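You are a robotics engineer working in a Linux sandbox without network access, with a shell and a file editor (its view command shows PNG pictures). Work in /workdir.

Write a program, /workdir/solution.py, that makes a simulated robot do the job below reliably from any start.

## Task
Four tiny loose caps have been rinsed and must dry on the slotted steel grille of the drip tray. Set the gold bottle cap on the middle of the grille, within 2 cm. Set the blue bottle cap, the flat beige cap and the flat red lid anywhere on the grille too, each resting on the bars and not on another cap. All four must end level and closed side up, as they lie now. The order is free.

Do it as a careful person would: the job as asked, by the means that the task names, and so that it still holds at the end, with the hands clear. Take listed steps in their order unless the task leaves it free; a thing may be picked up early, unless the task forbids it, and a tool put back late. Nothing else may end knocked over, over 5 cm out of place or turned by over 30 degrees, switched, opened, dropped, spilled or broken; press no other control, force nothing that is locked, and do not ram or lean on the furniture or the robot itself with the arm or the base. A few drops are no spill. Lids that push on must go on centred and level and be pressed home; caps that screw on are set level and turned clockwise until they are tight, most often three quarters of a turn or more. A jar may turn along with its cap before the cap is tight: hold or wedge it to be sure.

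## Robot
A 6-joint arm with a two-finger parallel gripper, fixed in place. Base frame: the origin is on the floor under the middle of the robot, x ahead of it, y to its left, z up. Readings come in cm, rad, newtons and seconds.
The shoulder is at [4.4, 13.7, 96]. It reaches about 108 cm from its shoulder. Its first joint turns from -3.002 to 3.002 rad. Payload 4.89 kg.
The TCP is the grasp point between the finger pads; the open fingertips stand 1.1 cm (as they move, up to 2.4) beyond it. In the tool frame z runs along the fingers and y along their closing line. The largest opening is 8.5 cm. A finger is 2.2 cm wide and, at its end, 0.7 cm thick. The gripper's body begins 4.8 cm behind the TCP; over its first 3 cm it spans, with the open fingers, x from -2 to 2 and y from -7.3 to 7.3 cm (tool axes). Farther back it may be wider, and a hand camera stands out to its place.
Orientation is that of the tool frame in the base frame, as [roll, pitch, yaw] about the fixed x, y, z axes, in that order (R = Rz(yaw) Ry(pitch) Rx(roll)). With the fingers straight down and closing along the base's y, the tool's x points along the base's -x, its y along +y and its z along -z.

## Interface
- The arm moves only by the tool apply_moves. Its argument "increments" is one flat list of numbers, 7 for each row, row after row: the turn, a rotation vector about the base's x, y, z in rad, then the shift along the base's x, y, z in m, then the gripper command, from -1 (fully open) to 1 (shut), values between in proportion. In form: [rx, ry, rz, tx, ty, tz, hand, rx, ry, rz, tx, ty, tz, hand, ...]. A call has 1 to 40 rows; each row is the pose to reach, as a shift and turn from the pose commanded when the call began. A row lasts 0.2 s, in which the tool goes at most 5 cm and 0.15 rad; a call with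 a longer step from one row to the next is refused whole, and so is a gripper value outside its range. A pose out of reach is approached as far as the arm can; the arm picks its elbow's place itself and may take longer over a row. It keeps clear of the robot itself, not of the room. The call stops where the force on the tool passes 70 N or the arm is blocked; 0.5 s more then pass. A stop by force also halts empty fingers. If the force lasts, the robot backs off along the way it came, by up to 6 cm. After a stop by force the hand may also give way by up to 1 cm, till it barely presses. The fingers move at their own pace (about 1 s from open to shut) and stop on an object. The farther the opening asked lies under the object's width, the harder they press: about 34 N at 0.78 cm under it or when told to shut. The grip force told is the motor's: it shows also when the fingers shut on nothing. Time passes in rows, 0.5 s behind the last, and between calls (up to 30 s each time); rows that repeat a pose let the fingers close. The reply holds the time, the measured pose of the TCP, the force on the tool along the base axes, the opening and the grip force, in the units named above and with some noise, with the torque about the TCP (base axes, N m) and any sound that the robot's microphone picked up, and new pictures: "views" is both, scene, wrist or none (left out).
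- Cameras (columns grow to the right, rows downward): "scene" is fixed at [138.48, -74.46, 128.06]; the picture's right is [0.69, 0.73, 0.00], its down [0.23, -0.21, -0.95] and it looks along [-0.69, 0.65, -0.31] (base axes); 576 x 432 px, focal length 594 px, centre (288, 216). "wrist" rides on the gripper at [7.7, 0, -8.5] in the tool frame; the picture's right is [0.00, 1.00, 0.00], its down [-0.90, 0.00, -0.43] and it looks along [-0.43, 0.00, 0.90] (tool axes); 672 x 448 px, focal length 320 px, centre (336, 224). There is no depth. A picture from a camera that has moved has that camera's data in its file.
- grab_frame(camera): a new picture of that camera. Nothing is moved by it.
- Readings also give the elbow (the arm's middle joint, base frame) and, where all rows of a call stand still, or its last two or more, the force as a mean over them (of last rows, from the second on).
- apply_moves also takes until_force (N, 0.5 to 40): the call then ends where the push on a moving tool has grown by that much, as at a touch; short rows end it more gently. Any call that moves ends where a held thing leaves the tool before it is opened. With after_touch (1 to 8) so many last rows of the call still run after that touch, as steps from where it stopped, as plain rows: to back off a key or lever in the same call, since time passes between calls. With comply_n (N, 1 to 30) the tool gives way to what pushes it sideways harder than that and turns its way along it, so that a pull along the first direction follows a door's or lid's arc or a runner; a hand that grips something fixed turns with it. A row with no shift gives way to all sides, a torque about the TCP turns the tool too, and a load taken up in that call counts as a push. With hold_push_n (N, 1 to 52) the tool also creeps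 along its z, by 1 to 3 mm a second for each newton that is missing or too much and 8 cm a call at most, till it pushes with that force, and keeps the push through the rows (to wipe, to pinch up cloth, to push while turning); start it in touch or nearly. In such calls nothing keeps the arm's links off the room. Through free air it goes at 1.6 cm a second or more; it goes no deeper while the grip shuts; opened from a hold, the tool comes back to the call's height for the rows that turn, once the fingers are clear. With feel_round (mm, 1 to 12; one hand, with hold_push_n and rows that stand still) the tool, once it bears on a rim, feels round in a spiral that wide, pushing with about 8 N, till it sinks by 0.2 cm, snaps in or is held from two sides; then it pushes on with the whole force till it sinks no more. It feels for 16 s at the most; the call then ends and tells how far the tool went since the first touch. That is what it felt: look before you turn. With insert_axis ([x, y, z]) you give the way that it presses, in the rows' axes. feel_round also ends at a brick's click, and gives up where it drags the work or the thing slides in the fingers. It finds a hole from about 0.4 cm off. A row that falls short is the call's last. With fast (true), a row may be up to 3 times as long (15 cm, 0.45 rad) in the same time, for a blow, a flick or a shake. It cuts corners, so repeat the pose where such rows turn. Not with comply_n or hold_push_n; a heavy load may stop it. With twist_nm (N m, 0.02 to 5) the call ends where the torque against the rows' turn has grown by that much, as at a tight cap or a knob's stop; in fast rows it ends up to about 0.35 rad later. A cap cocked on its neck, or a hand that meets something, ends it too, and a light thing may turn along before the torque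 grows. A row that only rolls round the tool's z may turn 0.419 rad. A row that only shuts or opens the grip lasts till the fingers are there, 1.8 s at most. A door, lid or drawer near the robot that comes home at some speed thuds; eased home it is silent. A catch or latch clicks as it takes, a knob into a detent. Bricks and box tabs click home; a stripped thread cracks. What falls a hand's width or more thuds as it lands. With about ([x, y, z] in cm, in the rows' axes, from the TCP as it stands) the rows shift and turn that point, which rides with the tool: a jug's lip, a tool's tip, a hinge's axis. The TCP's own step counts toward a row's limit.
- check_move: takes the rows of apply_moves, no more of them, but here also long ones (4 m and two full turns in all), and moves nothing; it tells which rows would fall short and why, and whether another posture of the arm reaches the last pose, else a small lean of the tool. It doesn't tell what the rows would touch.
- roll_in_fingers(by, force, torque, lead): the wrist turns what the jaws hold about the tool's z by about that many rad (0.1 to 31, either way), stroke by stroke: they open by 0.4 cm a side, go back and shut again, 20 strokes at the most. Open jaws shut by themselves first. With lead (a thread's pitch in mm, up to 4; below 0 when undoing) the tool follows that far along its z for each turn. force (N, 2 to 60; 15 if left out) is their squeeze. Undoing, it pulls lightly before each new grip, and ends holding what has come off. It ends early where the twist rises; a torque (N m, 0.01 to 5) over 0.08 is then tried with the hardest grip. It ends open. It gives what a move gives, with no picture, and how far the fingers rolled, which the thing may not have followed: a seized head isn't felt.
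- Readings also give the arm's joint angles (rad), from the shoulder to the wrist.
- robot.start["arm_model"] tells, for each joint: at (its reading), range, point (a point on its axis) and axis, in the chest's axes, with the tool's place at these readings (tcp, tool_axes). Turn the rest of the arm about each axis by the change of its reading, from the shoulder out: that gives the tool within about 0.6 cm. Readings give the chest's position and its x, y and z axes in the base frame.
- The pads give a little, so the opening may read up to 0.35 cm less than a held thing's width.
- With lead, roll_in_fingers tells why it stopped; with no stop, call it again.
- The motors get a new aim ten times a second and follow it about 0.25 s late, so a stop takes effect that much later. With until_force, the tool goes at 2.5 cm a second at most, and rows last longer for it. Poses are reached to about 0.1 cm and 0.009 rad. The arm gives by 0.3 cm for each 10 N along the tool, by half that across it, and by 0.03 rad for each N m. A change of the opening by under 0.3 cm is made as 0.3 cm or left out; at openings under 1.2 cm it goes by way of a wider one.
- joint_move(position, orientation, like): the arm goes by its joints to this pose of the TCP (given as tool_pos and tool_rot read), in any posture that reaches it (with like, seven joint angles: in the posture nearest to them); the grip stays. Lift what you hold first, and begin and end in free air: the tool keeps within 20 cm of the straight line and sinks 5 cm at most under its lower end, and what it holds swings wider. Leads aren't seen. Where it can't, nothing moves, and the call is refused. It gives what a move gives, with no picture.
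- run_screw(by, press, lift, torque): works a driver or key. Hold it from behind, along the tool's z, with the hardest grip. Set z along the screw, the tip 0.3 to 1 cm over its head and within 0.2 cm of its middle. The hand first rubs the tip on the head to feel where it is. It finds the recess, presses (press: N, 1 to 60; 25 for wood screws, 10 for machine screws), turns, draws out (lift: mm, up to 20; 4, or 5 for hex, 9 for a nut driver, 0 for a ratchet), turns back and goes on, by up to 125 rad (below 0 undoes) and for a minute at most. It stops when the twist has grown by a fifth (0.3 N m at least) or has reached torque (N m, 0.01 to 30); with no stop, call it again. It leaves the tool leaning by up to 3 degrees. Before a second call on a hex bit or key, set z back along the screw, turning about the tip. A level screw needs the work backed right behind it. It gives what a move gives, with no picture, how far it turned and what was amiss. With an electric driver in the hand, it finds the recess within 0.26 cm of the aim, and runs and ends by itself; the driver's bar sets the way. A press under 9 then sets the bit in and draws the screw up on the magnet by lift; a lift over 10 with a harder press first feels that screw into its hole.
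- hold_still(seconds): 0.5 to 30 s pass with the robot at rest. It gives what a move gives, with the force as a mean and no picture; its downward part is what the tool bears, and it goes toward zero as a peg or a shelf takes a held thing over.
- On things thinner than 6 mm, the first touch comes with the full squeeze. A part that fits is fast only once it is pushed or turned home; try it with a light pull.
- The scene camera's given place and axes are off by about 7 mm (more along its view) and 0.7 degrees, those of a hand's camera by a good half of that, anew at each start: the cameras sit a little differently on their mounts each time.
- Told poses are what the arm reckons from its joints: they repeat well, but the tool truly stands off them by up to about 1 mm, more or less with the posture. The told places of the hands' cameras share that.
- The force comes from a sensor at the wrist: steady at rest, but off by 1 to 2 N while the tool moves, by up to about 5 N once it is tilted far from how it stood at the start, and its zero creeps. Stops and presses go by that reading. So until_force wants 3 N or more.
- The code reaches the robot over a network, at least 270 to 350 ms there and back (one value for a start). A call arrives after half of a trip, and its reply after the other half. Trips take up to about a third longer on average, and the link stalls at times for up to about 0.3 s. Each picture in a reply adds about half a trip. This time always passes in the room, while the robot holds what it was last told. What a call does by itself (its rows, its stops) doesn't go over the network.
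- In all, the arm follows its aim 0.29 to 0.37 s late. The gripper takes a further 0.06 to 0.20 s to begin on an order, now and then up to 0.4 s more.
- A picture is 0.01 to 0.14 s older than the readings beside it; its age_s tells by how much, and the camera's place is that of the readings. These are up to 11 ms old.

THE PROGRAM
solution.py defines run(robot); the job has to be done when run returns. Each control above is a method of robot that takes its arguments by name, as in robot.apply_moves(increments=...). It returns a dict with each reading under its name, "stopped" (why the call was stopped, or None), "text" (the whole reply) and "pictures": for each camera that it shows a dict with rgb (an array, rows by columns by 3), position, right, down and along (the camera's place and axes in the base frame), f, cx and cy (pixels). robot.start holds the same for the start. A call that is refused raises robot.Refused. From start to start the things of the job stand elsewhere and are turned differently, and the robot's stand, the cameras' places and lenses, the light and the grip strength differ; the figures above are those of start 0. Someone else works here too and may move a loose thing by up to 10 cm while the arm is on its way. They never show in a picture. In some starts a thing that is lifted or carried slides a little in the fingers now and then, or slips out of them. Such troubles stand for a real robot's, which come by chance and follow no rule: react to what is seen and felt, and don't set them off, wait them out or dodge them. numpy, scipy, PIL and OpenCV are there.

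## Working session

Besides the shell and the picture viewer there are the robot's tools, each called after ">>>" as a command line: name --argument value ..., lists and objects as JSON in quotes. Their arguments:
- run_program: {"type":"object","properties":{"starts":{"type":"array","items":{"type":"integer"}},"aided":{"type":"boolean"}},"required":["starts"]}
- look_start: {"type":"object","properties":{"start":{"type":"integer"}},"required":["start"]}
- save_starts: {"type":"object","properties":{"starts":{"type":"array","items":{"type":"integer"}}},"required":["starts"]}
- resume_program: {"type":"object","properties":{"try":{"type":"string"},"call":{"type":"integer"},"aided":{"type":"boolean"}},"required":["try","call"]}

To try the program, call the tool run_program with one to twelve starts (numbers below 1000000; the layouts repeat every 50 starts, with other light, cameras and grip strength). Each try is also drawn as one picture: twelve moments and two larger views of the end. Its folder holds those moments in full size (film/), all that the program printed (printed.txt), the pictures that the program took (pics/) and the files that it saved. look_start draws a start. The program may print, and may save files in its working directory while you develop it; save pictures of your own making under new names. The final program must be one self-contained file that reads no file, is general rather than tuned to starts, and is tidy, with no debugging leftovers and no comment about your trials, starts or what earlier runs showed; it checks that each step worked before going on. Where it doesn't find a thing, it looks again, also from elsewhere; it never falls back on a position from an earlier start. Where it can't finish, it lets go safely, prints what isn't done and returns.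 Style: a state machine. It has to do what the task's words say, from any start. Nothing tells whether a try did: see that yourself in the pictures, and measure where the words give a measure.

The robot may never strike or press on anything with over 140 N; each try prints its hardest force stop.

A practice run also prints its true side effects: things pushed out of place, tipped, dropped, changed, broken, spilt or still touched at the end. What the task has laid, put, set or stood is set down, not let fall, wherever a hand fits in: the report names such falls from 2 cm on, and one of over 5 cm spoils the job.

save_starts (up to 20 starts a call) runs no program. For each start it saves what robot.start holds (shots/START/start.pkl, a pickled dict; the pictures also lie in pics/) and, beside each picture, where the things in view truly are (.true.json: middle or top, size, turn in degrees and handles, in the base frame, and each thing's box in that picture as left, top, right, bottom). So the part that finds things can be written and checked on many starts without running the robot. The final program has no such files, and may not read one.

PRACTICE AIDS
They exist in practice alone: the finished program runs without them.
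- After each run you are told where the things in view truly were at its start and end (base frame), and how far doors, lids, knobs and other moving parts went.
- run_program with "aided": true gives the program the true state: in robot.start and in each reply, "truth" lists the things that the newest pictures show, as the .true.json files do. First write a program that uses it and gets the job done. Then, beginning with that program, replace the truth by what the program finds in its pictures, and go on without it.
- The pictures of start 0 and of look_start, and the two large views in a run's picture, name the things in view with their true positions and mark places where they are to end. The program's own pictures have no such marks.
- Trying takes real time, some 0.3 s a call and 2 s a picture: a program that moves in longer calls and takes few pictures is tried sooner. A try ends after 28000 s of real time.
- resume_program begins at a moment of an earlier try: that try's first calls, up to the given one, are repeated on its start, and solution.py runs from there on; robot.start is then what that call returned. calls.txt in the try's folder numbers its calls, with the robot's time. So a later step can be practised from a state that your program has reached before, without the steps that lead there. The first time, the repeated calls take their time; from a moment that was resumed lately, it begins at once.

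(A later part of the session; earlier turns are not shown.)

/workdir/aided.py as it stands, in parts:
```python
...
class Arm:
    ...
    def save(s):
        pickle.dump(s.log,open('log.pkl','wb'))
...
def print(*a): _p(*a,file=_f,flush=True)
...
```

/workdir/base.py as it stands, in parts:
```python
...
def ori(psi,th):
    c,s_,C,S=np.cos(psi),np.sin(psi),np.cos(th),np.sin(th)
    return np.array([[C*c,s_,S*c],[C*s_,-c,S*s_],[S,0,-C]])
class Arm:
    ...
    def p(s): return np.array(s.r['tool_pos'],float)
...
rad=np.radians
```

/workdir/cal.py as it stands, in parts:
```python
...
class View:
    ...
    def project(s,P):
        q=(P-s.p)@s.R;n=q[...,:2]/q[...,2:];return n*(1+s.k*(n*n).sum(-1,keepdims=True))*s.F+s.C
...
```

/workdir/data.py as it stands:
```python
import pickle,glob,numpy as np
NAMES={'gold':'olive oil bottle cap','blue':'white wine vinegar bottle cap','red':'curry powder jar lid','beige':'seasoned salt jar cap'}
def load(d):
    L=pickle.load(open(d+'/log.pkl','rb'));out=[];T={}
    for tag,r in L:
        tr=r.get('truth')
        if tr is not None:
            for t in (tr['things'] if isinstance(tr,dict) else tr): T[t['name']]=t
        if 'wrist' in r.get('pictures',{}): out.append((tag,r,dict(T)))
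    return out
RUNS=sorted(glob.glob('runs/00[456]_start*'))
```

View /workdir/v/a.png

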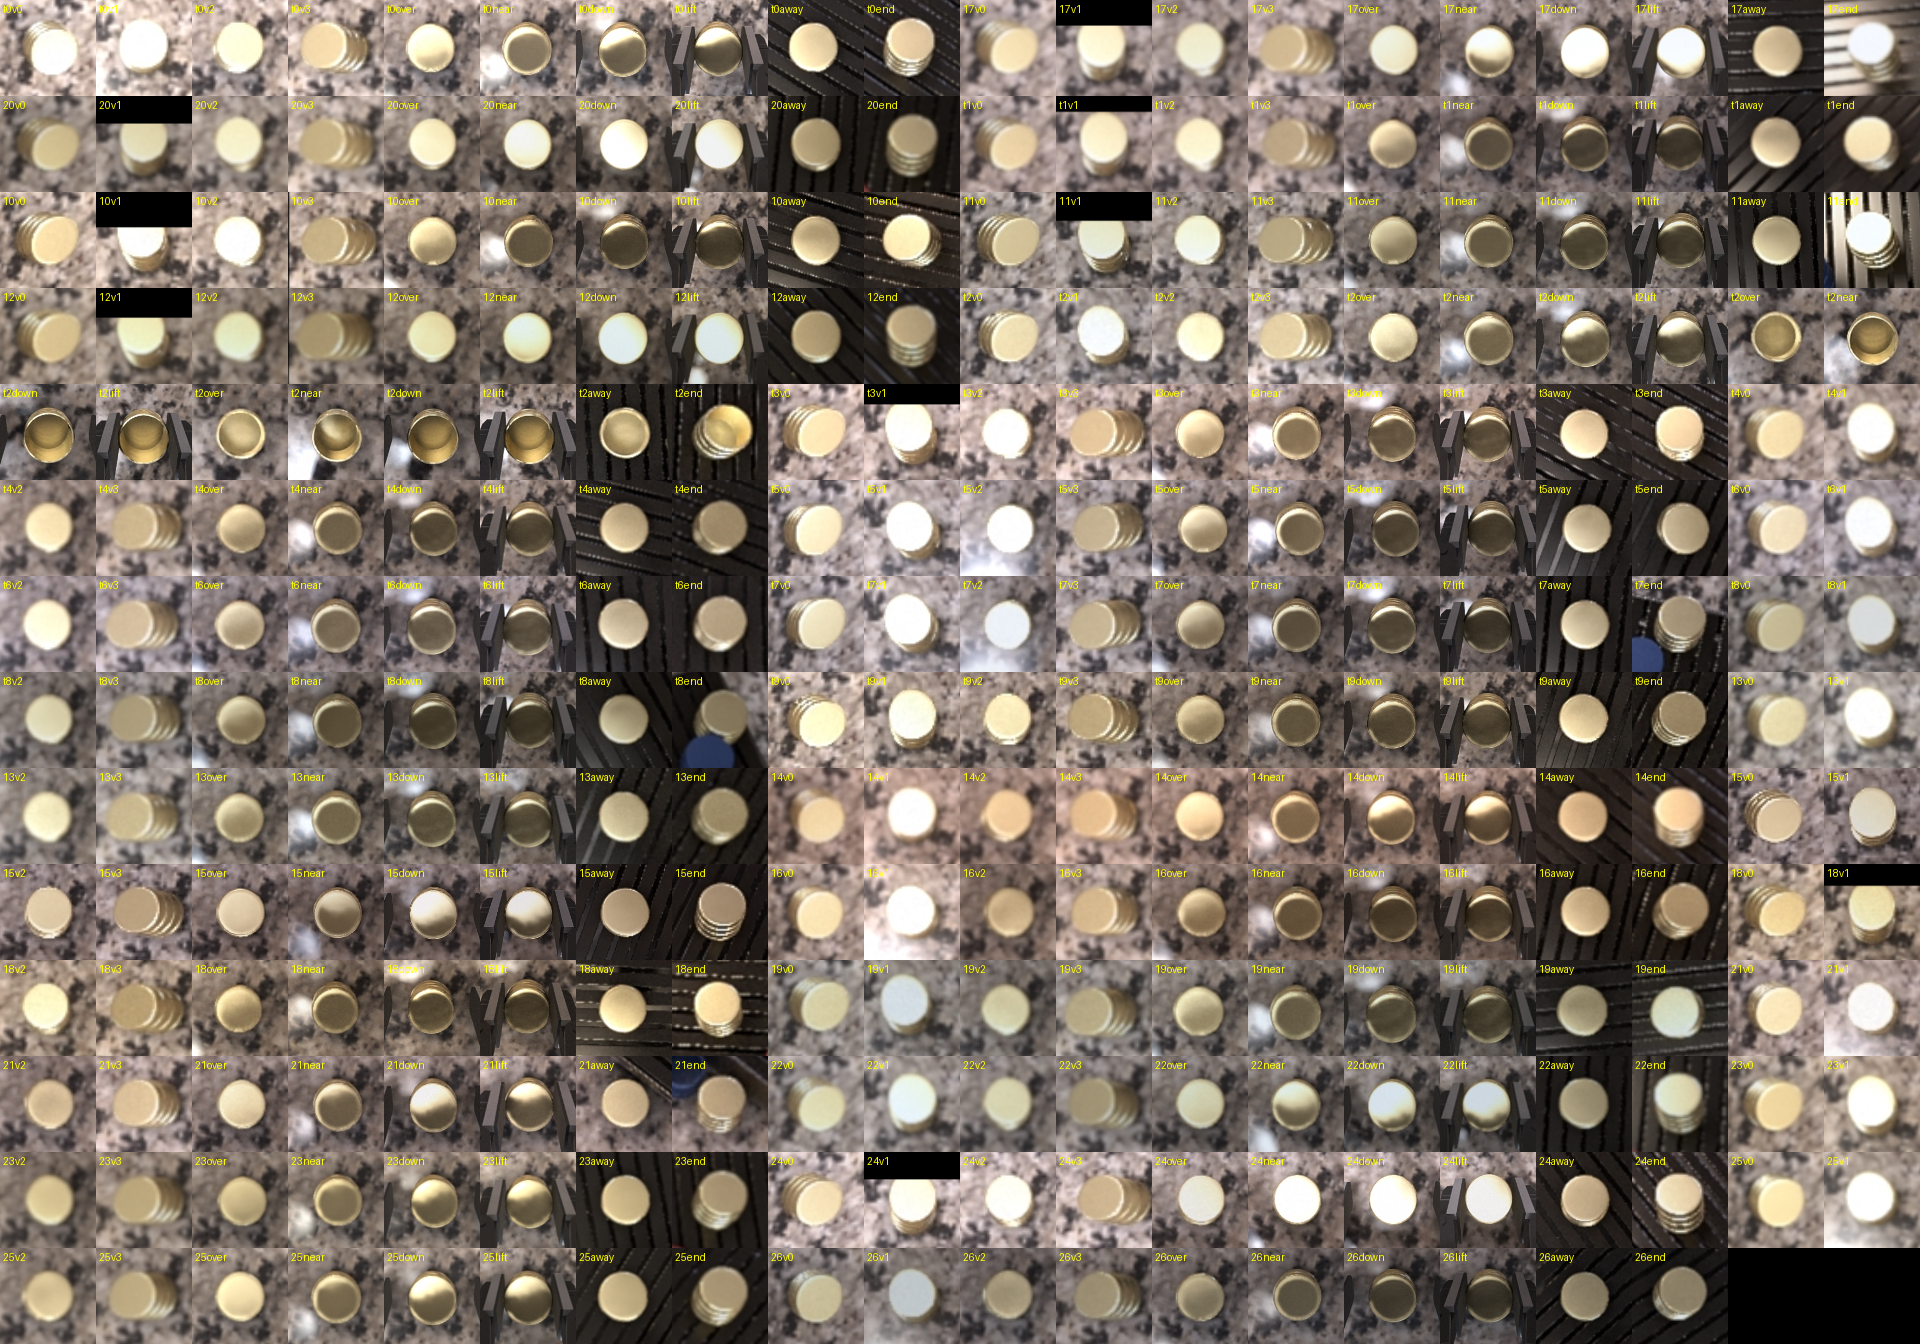

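```bash
cd /workdir; cat > stats.py <<'E'
from cal import *
from PIL import Image, ImageDraw
C=pickle.load(open('cal.pkl','rb'))
im=Image.new('RGB',(1400,1400),'white');dr=ImageDraw.Draw(im)
def pt(u,v): return (500+u*700,800-v*700)
for g in np.arange(-1,1.3,.1):
    dr.line([pt(g,-2),pt(g,2)],fill=(225,225,225));dr.line([pt(-2,g),pt(2,g)],fill=(225,225,225));dr.text(pt(g,-.8),'%.1f'%g,fill='black');dr.text(pt(-.7,g),'%.1f'%g,fill='black')
col={'gold':'green','blue':'blue','red':'red','beige':'orange'}
def chroma(rgb):
    L=np.log(cv2.GaussianBlur(rgb.astype(np.float32),(0,0),1)+10);return np.dstack([L[...,0]-L[...,1],L[...,1]-L[...,2]])
rng=np.random.default_rng(0)
for d in RUNS:
    D=load(d)
    r=D[2][1];v=View(r,C[d]);ch=chroma(v.rgb)
    ref=[]
    for tag,r,T in D[1:7]:
        rgb=r['pictures']['wrist']['rgb'][:270];g=rgb.mean(2)
        ref.append(np.median(chroma(rgb)[(g>np.percentile(g,40))&(rgb.max(2)<250)],axis=0))
    print(d,np.round(ref,2).tolist(),D[3][1]['pictures']['wrist']['rgb'][:200].mean().round(),D[3][1]['pictures']['wrist']['rgb'].max())
    ref=np.median(ref,0)
    for tag,r,T in D[1:]:
        if not(tag[0]=='v' or 'hover' in tag or 'near' in tag or 'away' in tag): continue
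        v=View(r,C[d]);ch=chroma(v.rgb)-ref
        if tag=='v2':
            for _ in range(300):
                x,y=pt(*ch[rng.integers(0,200),rng.integers(200,470)]);dr.point((x,y),fill='black')
        for n in NAMES:
            t=T.get(NAMES[n])
            if not t or t['tilt']>5: continue
            uv=v.project(np.r_[t['centre'][:2],t['foot_top_z'][1]]).round().astype(int)
            if 5<uv[0]<665 and 5<uv[1]<260:
                x,y=pt(*ch[uv[1]-3:uv[1]+4,uv[0]-3:uv[0]+4].mean((0,1)));s=v.rgb[uv[1],uv[0],0]>235
                dr.ellipse([x-2,y-2,x+2,y+2],outline=col[n],fill=None if s else col[n])
im.save('v/a.png')
E
python stats.py
```

```text
runs/004_start0 [[0.09000000357627869, 0.03999999910593033], [0.10000000149011612, 0.03999999910593033], [0.09000000357627869, 0.05000000074505806], [0.09000000357627869, 0.03999999910593033], [0.10999999940395355, 0.05000000074505806], [0.10000000149011612, 0.05000000074505806]] 175.0 255
runs/004_start17 [[0.09000000357627869, 0.019999999552965164], [0.10000000149011612, 0.019999999552965164], [0.09000000357627869, 0.019999999552965164], [0.09000000357627869, 0.009999999776482582], [0.10000000149011612, 0.019999999552965164], [0.10000000149011612, 0.019999999552965164]] 134.0 255
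runs/004_start20 [[0.09000000357627869, 0.05999999865889549], [0.09000000357627869, 0.05999999865889549], [0.09000000357627869, 0.05999999865889549], [0.07999999821186066, 0.05000000074505806], [0.09000000357627869, 0.05999999865889549], [0.09000000357627869, 0.07000000029802322]] 129.0 250
runs/005_start1 [[0.10000000149011612, 0.009999999776482582], [0.10999999940395355, 0.019999999552965164], [0.10999999940395355, 0.019999999552965164], [0.10000000149011612, 0.009999999776482582], [0.11999999731779099, 0.019999999552965164], [0.11999999731779099, 0.019999999552965164]] 123.0 255
runs/005_start10 [[0.10000000149011612, 0.05999999865889549], [0.10999999940395355, 0.07000000029802322], [0.10999999940395355, 0.07000000029802322], [0.10000000149011612, 0.05999999865889549], [0.11999999731779099, 0.07000000029802322], [0.11999999731779099, 0.07999999821186066]] 145.0 255
runs/005_start11 [[0.07000000029802322, 0.029999999329447746], [0.07000000029802322, 0.03999999910593033], [0.07000000029802322, 0.029999999329447746], [0.07000000029802322, 0.029999999329447746], [0.07999999821186066, 0.03999999910593033], [0.07999999821186066, 0.03999999910593033]] 119.0 255
runs/005_start12 [[0.09000000357627869, 0.07999999821186066], [0.10000000149011612, 0.07999999821186066], [0.09000000357627869, 0.07999999821186066], [0.09000000357627869, 0.07999999821186066], [0.10999999940395355, 0.09000000357627869], [0.10999999940395355, 0.09000000357627869]] 118.0 243
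runs/005_start2 [[0.07000000029802322, 0.019999999552965164], [0.07000000029802322, 0.019999999552965164], [0.07000000029802322, 0.019999999552965164], [0.05999999865889549, 0.019999999552965164], [0.07000000029802322, 0.019999999552965164], [0.07999999821186066, 0.019999999552965164]] 150.0 255
runs/005_start3 [[0.10999999940395355, 0.029999999329447746], [0.11999999731779099, 0.029999999329447746], [0.10999999940395355, 0.029999999329447746], [0.10999999940395355, 0.029999999329447746], [0.11999999731779099, 0.029999999329447746], [0.11999999731779099, 0.029999999329447746]] 149.0 255
runs/005_start4 [[0.10000000149011612, 0.03999999910593033], [0.10000000149011612, 0.03999999910593033], [0.10000000149011612, 0.03999999910593033], [0.10000000149011612, 0.03999999910593033], [0.10999999940395355, 0.05000000074505806], [0.10999999940395355, 0.05000000074505806]] 131.0 255
runs/005_start5 [[0.07999999821186066, -0.0], [0.07999999821186066, -0.0], [0.07999999821186066, 0.0], [0.07999999821186066, -0.0], [0.09000000357627869, 0.0], [0.07999999821186066, 0.009999999776482582]] 138.0 255
runs/005_start6 [[0.07000000029802322, -0.029999999329447746], [0.07000000029802322, -0.029999999329447746], [0.07000000029802322, -0.029999999329447746], [0.07000000029802322, -0.029999999329447746], [0.07999999821186066, -0.029999999329447746], [0.07999999821186066, -0.029999999329447746]] 140.0 255
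runs/005_start7 [[0.07000000029802322, -0.0], [0.07000000029802322, -0.0], [0.07000000029802322, -0.0], [0.07000000029802322, -0.009999999776482582], [0.07999999821186066, 0.0], [0.07999999821186066, 0.0]] 127.0 255
runs/005_start8 [[0.05999999865889549, 0.019999999552965164], [0.05999999865889549, 0.019999999552965164], [0.05999999865889549, 0.019999999552965164], [0.05999999865889549, 0.019999999552965164], [0.07000000029802322, 0.019999999552965164], [0.07000000029802322, 0.029999999329447746]] 114.0 239
runs/005_start9 [[0.10000000149011612, 0.05999999865889549], [0.10000000149011612, 0.05999999865889549], [0.10000000149011612, 0.05999999865889549], [0.10000000149011612, 0.05000000074505806], [0.10999999940395355, 0.05999999865889549], [0.10999999940395355, 0.05999999865889549]] 132.0 255
runs/006_start13 [[0.05999999865889549, 0.029999999329447746], [0.05999999865889549, 0.029999999329447746], [0.05999999865889549, 0.029999999329447746], [0.05999999865889549, 0.029999999329447746], [0.05999999865889549, 0.029999999329447746], [0.07000000029802322, 0.029999999329447746]] 132.0 255
runs/006_start14 [[0.17000000178813934, 0.07000000029802322], [0.17000000178813934, 0.07000000029802322], [0.1599999964237213, 0.07000000029802322], [0.1599999964237213, 0.05999999865889549], [0.17000000178813934, 0.07000000029802322], [0.17000000178813934, 0.07999999821186066]] 136.0 255
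runs/006_start15 [[0.10999999940395355, 0.009999999776482582], [0.10999999940395355, 0.009999999776482582], [0.10999999940395355, 0.009999999776482582], [0.10999999940395355, 0.009999999776482582], [0.11999999731779099, 0.009999999776482582], [0.11999999731779099, 0.009999999776482582]] 117.0 255
runs/006_start16 [[0.11999999731779099, 0.05999999865889549], [0.12999999523162842, 0.05999999865889549], [0.11999999731779099, 0.05999999865889549], [0.11999999731779099, 0.05000000074505806], [0.12999999523162842, 0.05999999865889549], [0.12999999523162842, 0.07000000029802322]] 123.0 255
runs/006_start18 [[0.11999999731779099, 0.10000000149011612], [0.11999999731779099, 0.10000000149011612], [0.11999999731779099, 0.10999999940395355], [0.11999999731779099, 0.10000000149011612], [0.12999999523162842, 0.10999999940395355], [0.12999999523162842, 0.10999999940395355]] 118.0 255
runs/006_start19 [[0.05000000074505806, 0.029999999329447746], [0.05999999865889549, 0.029999999329447746], [0.05000000074505806, 0.029999999329447746], [0.05000000074505806, 0.029999999329447746], [0.05999999865889549, 0.029999999329447746], [0.05999999865889549, 0.03999999910593033]] 109.0 240
runs/006_start21 [[0.10999999940395355, 0.029999999329447746], [0.10999999940395355, 0.029999999329447746], [0.10999999940395355, 0.029999999329447746], [0.10999999940395355, 0.029999999329447746], [0.11999999731779099, 0.03999999910593033], [0.11999999731779099, 0.03999999910593033]] 139.0 255
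runs/006_start22 [[0.05999999865889549, 0.019999999552965164], [0.05999999865889549, 0.019999999552965164], [0.05999999865889549, 0.019999999552965164], [0.05999999865889549, 0.019999999552965164], [0.07000000029802322, 0.019999999552965164], [0.07000000029802322, 0.029999999329447746]] 124.0 253
runs/006_start23 [[0.09000000357627869, 0.07000000029802322], [0.10000000149011612, 0.07999999821186066], [0.10000000149011612, 0.07999999821186066], [0.10000000149011612, 0.07000000029802322], [0.11999999731779099, 0.07999999821186066], [0.11999999731779099, 0.09000000357627869]] 113.0 249
runs/006_start24 [[0.09000000357627869, 0.009999999776482582], [0.09000000357627869, 0.009999999776482582], [0.09000000357627869, 0.009999999776482582], [0.09000000357627869, 0.009999999776482582], [0.10000000149011612, 0.009999999776482582], [0.10000000149011612, 0.019999999552965164]] 161.0 255
runs/006_start25 [[0.07999999821186066, 0.05999999865889549], [0.09000000357627869, 0.05999999865889549], [0.09000000357627869, 0.05999999865889549], [0.09000000357627869, 0.05999999865889549], [0.10000000149011612, 0.07000000029802322], [0.10000000149011612, 0.07000000029802322]] 131.0 255
runs/006_start26 [[0.07000000029802322, 0.009999999776482582], [0.07999999821186066, 0.019999999552965164], [0.07999999821186066, 0.019999999552965164], [0.07000000029802322, 0.009999999776482582], [0.09000000357627869, 0.029999999329447746], [0.09000000357627869, 0.029999999329447746]] 95.0 223
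```

View /workdir/v/a.png

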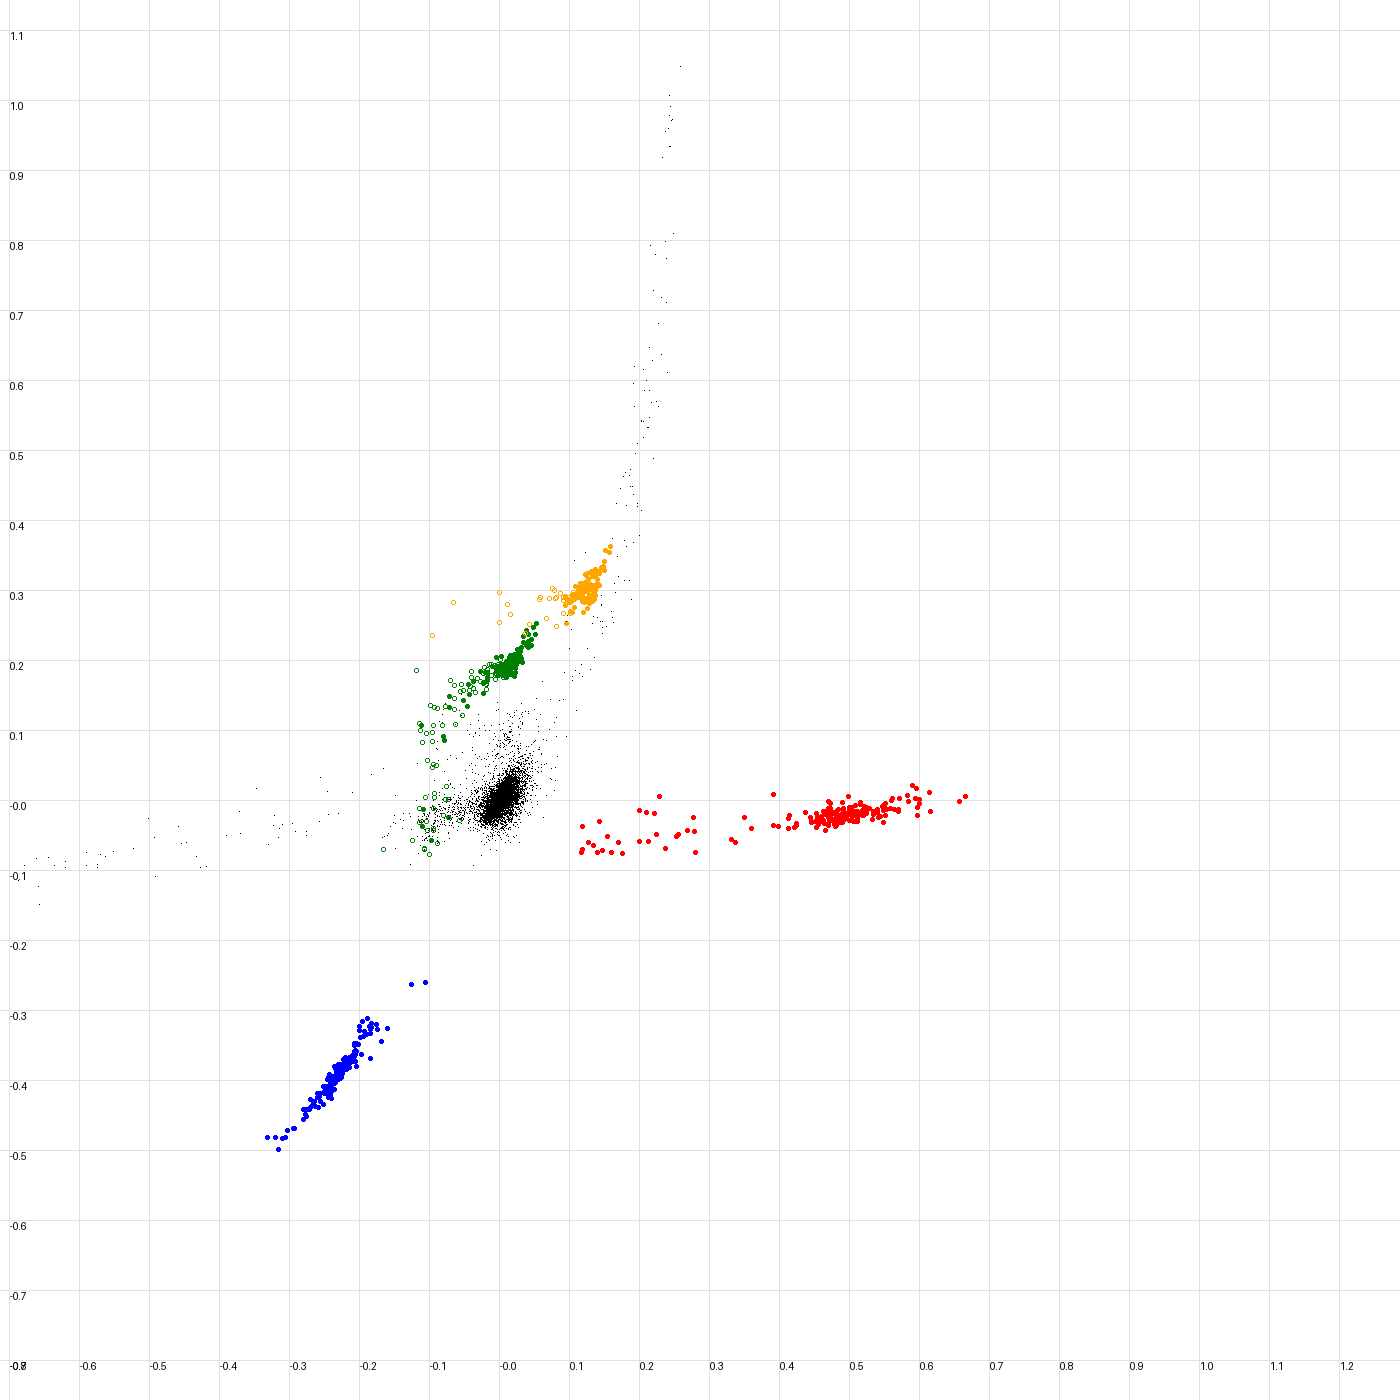

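```bash
cd /workdir; cat base.py > solution.py; cat >> solution.py <<'E'
NAMES={'gold':'olive oil bottle cap','blue':'white wine vinegar bottle cap','red':'curry powder jar lid','beige':'seasoned salt jar cap'}
SIZE={'gold':(3.3,2.2),'blue':(3.25,2.0),'red':(4.45,1.4),'beige':(3.75,1.3)}
def tip(w): return np.interp(w,[0,3.44,4.7,5.92,7.2,8.51],[2.39,2.32,2.16,1.92,1.57,1.09])
def cmd(w): return 1-2*w/8.5
def radial(p): return np.arctan2(p[1],p[0]-6)
_f=open('trace.txt','w');_p=print
def print(*a): _p(*a,file=_f,flush=True)
def run(robot):
    a=Arm(robot); T={}
    def go(*x,**k):
        r=a.go(*x,**k)
        if k.get('views'):
            tr=r['truth']
            for t in (tr['things'] if isinstance(tr,dict) else tr):
                T[t['name']]=t
        return r
    def swing(c,g,psi,t0,t1,tag):
        n=int(np.ceil(abs(t1-t0)/.1));p0=a.p;R0=a.R;rows=[]
        for k in range(1,n+1):
            R=ori(psi,t0+(t1-t0)*k/n);p=c(k/n)-R@g(k/n)
            rows+=[*Rot.from_matrix(R@R0.T).as_rotvec(),*((p-p0)/100),a.hand]
        a.r=robot.apply_moves(increments=[float(x) for x in rows],views='wrist');a.log.append((tag,a.r));print(tag,a.r['tool_pos'],a.r['stopped'],a.r['gripper_width'],a.r['joint angles'])
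    def look(name,tag):
        c=np.array(T[NAMES[name]]['centre'])
        go(a.p+[0,0,6],tag='up',hand=-1)
        for k,(dx,dy,z) in enumerate([(-9,-7,101),(-9,7,101),(-3,0,104),(-7,0,99)]):
            if k==0: go([c[0]+dx,c[1]+dy,108],radial(c)+rad(10),rad(25),tag='up')
            go([c[0]+dx,c[1]+dy,z],radial(c)+rad(10),rad(25),tag=f'{name} {tag}{k}',views='wrist')
        t=T[NAMES[name]];print('   TRUE',name,t['centre'],t['tilt'],t['yaw'],t['size'])
        go(a.p+[0,0,8],tag='up')
    try:
        go([66,-5,124],rad(175),0,tag='v0',views='wrist')
        go([72,-5,124],rad(90),rad(15),tag='v1',views='wrist')
        go([62,10,124],rad(20),rad(32),tag='v2',views='wrist')
        go([62,-22,124],rad(0),rad(32),tag='v3',views='wrist')
        go([84,-20,124],rad(0),rad(40),tag='v4',views='wrist')
        go([84,4,124],rad(10),rad(40),tag='v5',views='wrist')
        ta,tb=rad(-35),rad(55);psi=rad(90);fw=np.array([0,1.,0]);up=np.array([0,0,1.])
        for name in NAMES:
            D,h=SIZE[name];R=D/2
            g1=np.array([1.1,0,tip(D)])-ori(psi,ta).T@(max(.1,2.15-R)*fw+(.3-h/2)*up)
            g2=np.array([-1.1,0,tip(D)])-ori(psi,tb).T@((.3-h/2)*up)
            def stage(xy,g,z0,z1,fresh):
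                c0=np.r_[xy,93+z0];c1=np.r_[xy,93+z1]
                if fresh:
                    go(c0+8*up-ori(psi,ta)@g,psi,ta,tag='pre',hand=cmd(D+1.6))
                    go(c0+2*up-ori(psi,ta)@g,psi,ta,tag='pre')
                go(c0-ori(psi,ta)@g,psi,ta,tag='down',step=.4,until_force=5)
                go(a.p,tag='close',hand=cmd(D-.6),hold=4,views='wrist')
                top=np.r_[xy,93+np.hypot(R,h/2)+.7]
                go(top-ori(psi,ta)@g,psi,ta,tag='lift',step=.6)
                swing(lambda u:top,lambda u:g,psi,ta,tb,'turn')
                go(c1-.4*up-ori(psi,tb)@g,psi,tb,tag='touch',step=.08,until_force=3)
                go(a.p,tag='open',hand=cmd(D+1.0),hold=3,views='wrist')
                t=T[NAMES[name]];print('   TRUE',name,t['centre'],t['tilt'],t['yaw'])
            look(name,'up')
            stage(np.array(T[NAMES[name]]['centre'][:2]),g1,h/2,R,True)
            look(name,'side')
            if abs(T[NAMES[name]]['tilt']-90)<10:
                stage(np.array(T[NAMES[name]]['centre'][:2]),g2,R,h/2,True)
                look(name,'inv')
            if T[NAMES[name]]['tilt']>170:
                xy=np.array(T[NAMES[name]]['centre'][:2])
                stage(xy,g1,h/2,R,True)
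                c=np.r_[xy,93+R+.6]
                go(a.p+.6*up,tag='up')
                swing(lambda u:c,lambda u:g1+u*(g2-g1),psi,tb,ta,'back')
                stage(xy,g2,R,h/2,False)
                look(name,'up')
    finally:
        a.save()
E
cp solution.py flipaided.py
```

```text
(no output)
```

>>> run_program --starts '[20,22]' --aided true

```text
start 20: the program ran to its end; ended at 336 s after 147 calls; force stops 0; side effects: seasoned salt/cap doesn't lie flat; picture: runs/007_start20/film.png
truly, at the start (base frame, cm): olive oil bottle cap middle [71.0, 17.0, 94.1], turned -90.0 degrees; drip tray middle [107.5, -11.9, 94.8], turned -4.0 degrees; seasoned salt jar cap middle [71.0, -22.0, 93.6], turned -90.0 degrees; white wine vinegar bottle cap middle [71.0, -9.0, 94.0], turned -90.0 degrees; curry powder jar lid middle [71.0, 4.0, 93.7], turned -90.0 degrees
truly, at the end (base frame, cm):

start 22: the program ran to its end; ended at 350 s after 147 calls; force stops 0; side effects: seasoned salt/cap doesn't lie flat; picture: runs/007_start22/film.png
truly, at the start (base frame, cm): olive oil bottle cap middle [71.0, 12.0, 94.1], turned -90.0 degrees; drip tray middle [104.8, -4.9, 94.8], turned 2.0 degrees; seasoned salt jar cap middle [71.0, -27.0, 93.6], turned -90.0 degrees; white wine vinegar bottle cap middle [71.0, -14.0, 94.0], turned -90.0 degrees; curry powder jar lid middle [71.0, -1.0, 93.7], turned -90.0 degrees
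truly, at the end (base frame, cm):
```

```bash
cd /workdir; ls; ls runs | tail -40; cat base.py; cat aided.py
```

```text
aided.py
base.py
cal.pkl
cal.py
crops.py
data.py
flipaided.py
kin.py
mont.py
pics
runs
shots
solution.py
start0
stats.py
summ.py
v
003_start0
004_start0
004_start17
004_start20
005_start1
005_start10
005_start11
005_start12
005_start2
005_start3
005_start4
005_start5
005_start6
005_start7
005_start8
005_start9
006_start13
006_start14
006_start15
006_start16
006_start18
006_start19
006_start21
006_start22
006_start23
006_start24
006_start25
006_start26
007_start20
007_start22
import numpy as np, pickle
from scipy.spatial.transform import Rotation as Rot
def ori(psi,th):
    c,s_,C,S=np.cos(psi),np.sin(psi),np.cos(th),np.sin(th)
    return np.array([[C*c,s_,S*c],[C*s_,-c,S*s_],[S,0,-C]])
class Arm:
    def __init__(s,robot):
        s.robot=robot; s.r=robot.start; s.hand=-1.; s.log=[('start',robot.start)]
    @property
    def p(s): return np.array(s.r['tool_pos'],float)
    @property
    def R(s): return Rot.from_euler('xyz',s.r['tool_rot']).as_matrix()
    def angles(s):
        R=s.R; return np.arctan2(R[0,1],-R[1,1]), np.arctan2(R[2,0],-R[2,2])
    def go(s,p,psi=None,th=None,step=4.,tag='',hand=None,hold=0,**kw):
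        if hand is not None: s.hand=hand
        p=np.array(p,float);p0=s.p;R0=s.R;a0,t0=s.angles()
        if a0<-2: a0+=2*np.pi
        psi=a0 if psi is None else psi; th=t0 if th is None else th
        n=int(max(1,np.ceil(np.linalg.norm(p-p0)/step),np.ceil(np.hypot(psi-a0,th-t0)/.13)))
        rows=[]
        for k in list(range(1,n+1))+[n]*hold:
            u=k/n
            rows+=[*Rot.from_matrix(ori(a0+u*(psi-a0),t0+u*(th-t0))@R0.T).as_rotvec(),*((p-p0)*u/100),s.hand]
        s.r=s.robot.apply_moves(increments=[float(x) for x in rows],**kw)
        s.log.append((tag,s.r))
        print(tag,s.r['time'],s.r['tool_pos'],np.degrees(s.angles()).round(1),'F',s.r['contact_force'],'w',s.r['gripper_width'],s.r['grasp_force'],(s.r['stopped'] or '')[:90],[l for l in s.r['text'].split('\n')[12:] if not l.startswith(('chest','stopped'))])
        return s.r
    def save(s):
        pickle.dump(s.log,open('log.pkl','wb'))
rad=np.radians
import numpy as np, pickle
from scipy.spatial.transform import Rotation as Rot
def ori(psi,th):
    c,s_,C,S=np.cos(psi),np.sin(psi),np.cos(th),np.sin(th)
    return np.array([[C*c,s_,S*c],[C*s_,-c,S*s_],[S,0,-C]])
class Arm:
    def __init__(s,robot):
        s.robot=robot; s.r=robot.start; s.hand=-1.; s.log=[('start',robot.start)]
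    @property
    def p(s): return np.array(s.r['tool_pos'],float)
    @property
    def R(s): return Rot.from_euler('xyz',s.r['tool_rot']).as_matrix()
    def angles(s):
        R=s.R; return np.arctan2(R[0,1],-R[1,1]), np.arctan2(R[2,0],-R[2,2])
    def go(s,p,psi=None,th=None,step=4.,tag='',hand=None,hold=0,**kw):
        if hand is not None: s.hand=hand
        p=np.array(p,float);p0=s.p;R0=s.R;a0,t0=s.angles()
        if a0<-2: a0+=2*np.pi
        psi=a0 if psi is None else psi; th=t0 if th is None else th
        n=int(max(1,np.ceil(np.linalg.norm(p-p0)/step),np.ceil(np.hypot(psi-a0,th-t0)/.13)))
        rows=[]
        for k in list(range(1,n+1))+[n]*hold:
            u=k/n
            rows+=[*Rot.from_matrix(ori(a0+u*(psi-a0),t0+u*(th-t0))@R0.T).as_rotvec(),*((p-p0)*u/100),s.hand]
        s.r=s.robot.apply_moves(increments=[float(x) for x in rows],**kw)
        s.log.append((tag,s.r))
        print(tag,s.r['time'],s.r['tool_pos'],np.degrees(s.angles()).round(1),'F',s.r['contact_force'],'w',s.r['gripper_width'],s.r['grasp_force'],(s.r['stopped'] or '')[:90],[l for l in s.r['text'].split('\n')[12:] if not l.startswith(('chest','stopped'))])
        return s.r
    def save(s):
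        pickle.dump(s.log,open('log.pkl','wb'))
rad=np.radians
import itertools
NAMES={'gold':'olive oil bottle cap','blue':'white wine vinegar bottle cap','red':'curry powder jar lid','beige':'seasoned salt jar cap'}
def tip(w): return np.interp(w,[0,3.44,4.7,5.92,7.2,8.51],[2.39,2.32,2.16,1.92,1.57,1.09])
def cmd(w): return 1-2*w/8.5
def radial(p): return np.arctan2(p[1],p[0]-6)
def tilt_for(p):
    r=np.hypot(p[0]-6,p[1])+6
    return rad(np.interp(r+1.0,[100,104,106,108,109.5,111,112],[20,25,30,35,40,45,50]))
_f=open('trace.txt','w');_p=print
def print(*a): _p(*a,file=_f,flush=True)
def run(robot):
    a=Arm(robot); T={}
    def go(*x,**k):
        r=a.go(*x,**k)
        if k.get('views'):
            tr=r['truth']
            for t in (tr['things'] if isinstance(tr,dict) else tr):
                o=T.get(t['name'])
                if o and np.linalg.norm(np.subtract(o['centre'],t['centre']))>.3: print('   MOVED',t['name'],o['centre'],t['centre'],t['tilt'])
                T[t['name']]=t
        return r
    try:
        go([66,-5,124],rad(175),0,tag='v0',views='wrist')
        go([72,-5,124],rad(90),rad(15),tag='v1',views='wrist')
        go([62,10,124],rad(20),rad(32),tag='v2',views='wrist')
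        go([62,-22,124],rad(0),rad(32),tag='v3',views='wrist')
        go([84,-20,124],rad(0),rad(40),tag='v4',views='wrist')
        go([84,4,124],rad(10),rad(40),tag='v5',views='wrist')
        tr=T['drip tray'];c=np.array(tr['centre'][:2]);y=rad(tr['yaw']);U=np.array([[np.cos(y),np.sin(y)],[-np.sin(y),np.cos(y)]])
        cand=[c+np.array([u,v])@U for u in np.arange(-11,11.1,1.375) for v in (-4,0,4)]
        cand=[p for p in cand if np.hypot(p[0]-6,p[1])<np.hypot(c[0]-6,c[1])+3]
        def score(t):
            P=[c,*t];d=min(np.linalg.norm(p-q) for p,q in itertools.combinations(P,2))
            return min(d,8)*3-sum(np.degrees(tilt_for(p))/10+max(0,np.hypot(p[0]-6,p[1])-103)*5 for p in t)
        spots=sorted(max(itertools.combinations(cand,3),key=score),key=lambda p:-np.hypot(p[0]-6,p[1]))
        for name,spot in zip(('gold','blue','red','beige'),[c]+spots):
          for attempt in range(3):
            t=T[NAMES[name]];D=t['size'][0];th=tilt_for(spot)
            def pose(xy,z):
                psi=radial(xy)+rad(8);f=-1.1*np.cos(th)+tip(D)*np.sin(th)+.5*np.cos(2*th)
                return [xy[0]-f*np.cos(psi),xy[1]-f*np.sin(psi),z+1.1*np.sin(th)+tip(D)*np.cos(th)],psi,th
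            xy=np.array(t['centre'][:2])
            go(*pose(xy-[3,0],93+12),tag=name+' hover',views='wrist',hand=cmd(D+2.4))
            xy=np.array(T[NAMES[name]]['centre'][:2])
            go(*pose(xy,93+4.5),tag=name+' near',views='wrist')
            if np.linalg.norm(xy-T[NAMES[name]]['centre'][:2])>.3: continue
            zc=T[NAMES[name]]['foot_top_z'][0]
            go(*pose(xy,zc+.3),tag=name+' down',step=.5,until_force=6,views='wrist')
            if np.linalg.norm(xy-T[NAMES[name]]['centre'][:2])>.3:
                go(*pose(xy,93+6),tag='up');continue
            go(a.p,tag=name+' close',hand=cmd(D-.6),hold=4)
            def inside(p): q=abs(U@(p-c));return q[0]<15.5+6 and q[1]<8.3+6
            line=[xy+(spot-xy)*u for u in np.linspace(0,1,40)]
            edge=line[max(0,[inside(p) for p in line].index(True)-1)]
            r=go(*pose(xy,zc+1.8),tag=name+' lift',step=.8,views='wrist')
            if not r['stopped']: r=go(*pose(edge,zc+1.8),tag=name+' low',step=2,views='wrist')
            if not r['stopped']: r=go(*pose(edge,98),tag=name+' climb',step=1)
            if r['stopped']:
                go(a.p+[0,0,10],tag='lost',views='both');continue
            r=go(*pose(spot,96.7+1.3),tag=name+' carry',step=2.5,views='wrist')
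            if r['stopped']:
                go(a.p+[0,0,10],tag='lost',views='both');continue
            go(*pose(spot,96.7-.3),tag=name+' touch',step=.08,until_force=3)
            go(a.p,tag=name+' open',hand=cmd(D+1.4),hold=3,views='wrist')
            psi=a.angles()[0]
            go(a.p+[-4*np.cos(psi),-4*np.sin(psi),12],tag=name+' away',step=2,views='wrist')
            break
        go([84,-10,120],rad(5),rad(40),tag='end',views='both',hand=-1)
        for n in NAMES.values(): print(T[n])
    finally:
        a.save()
```

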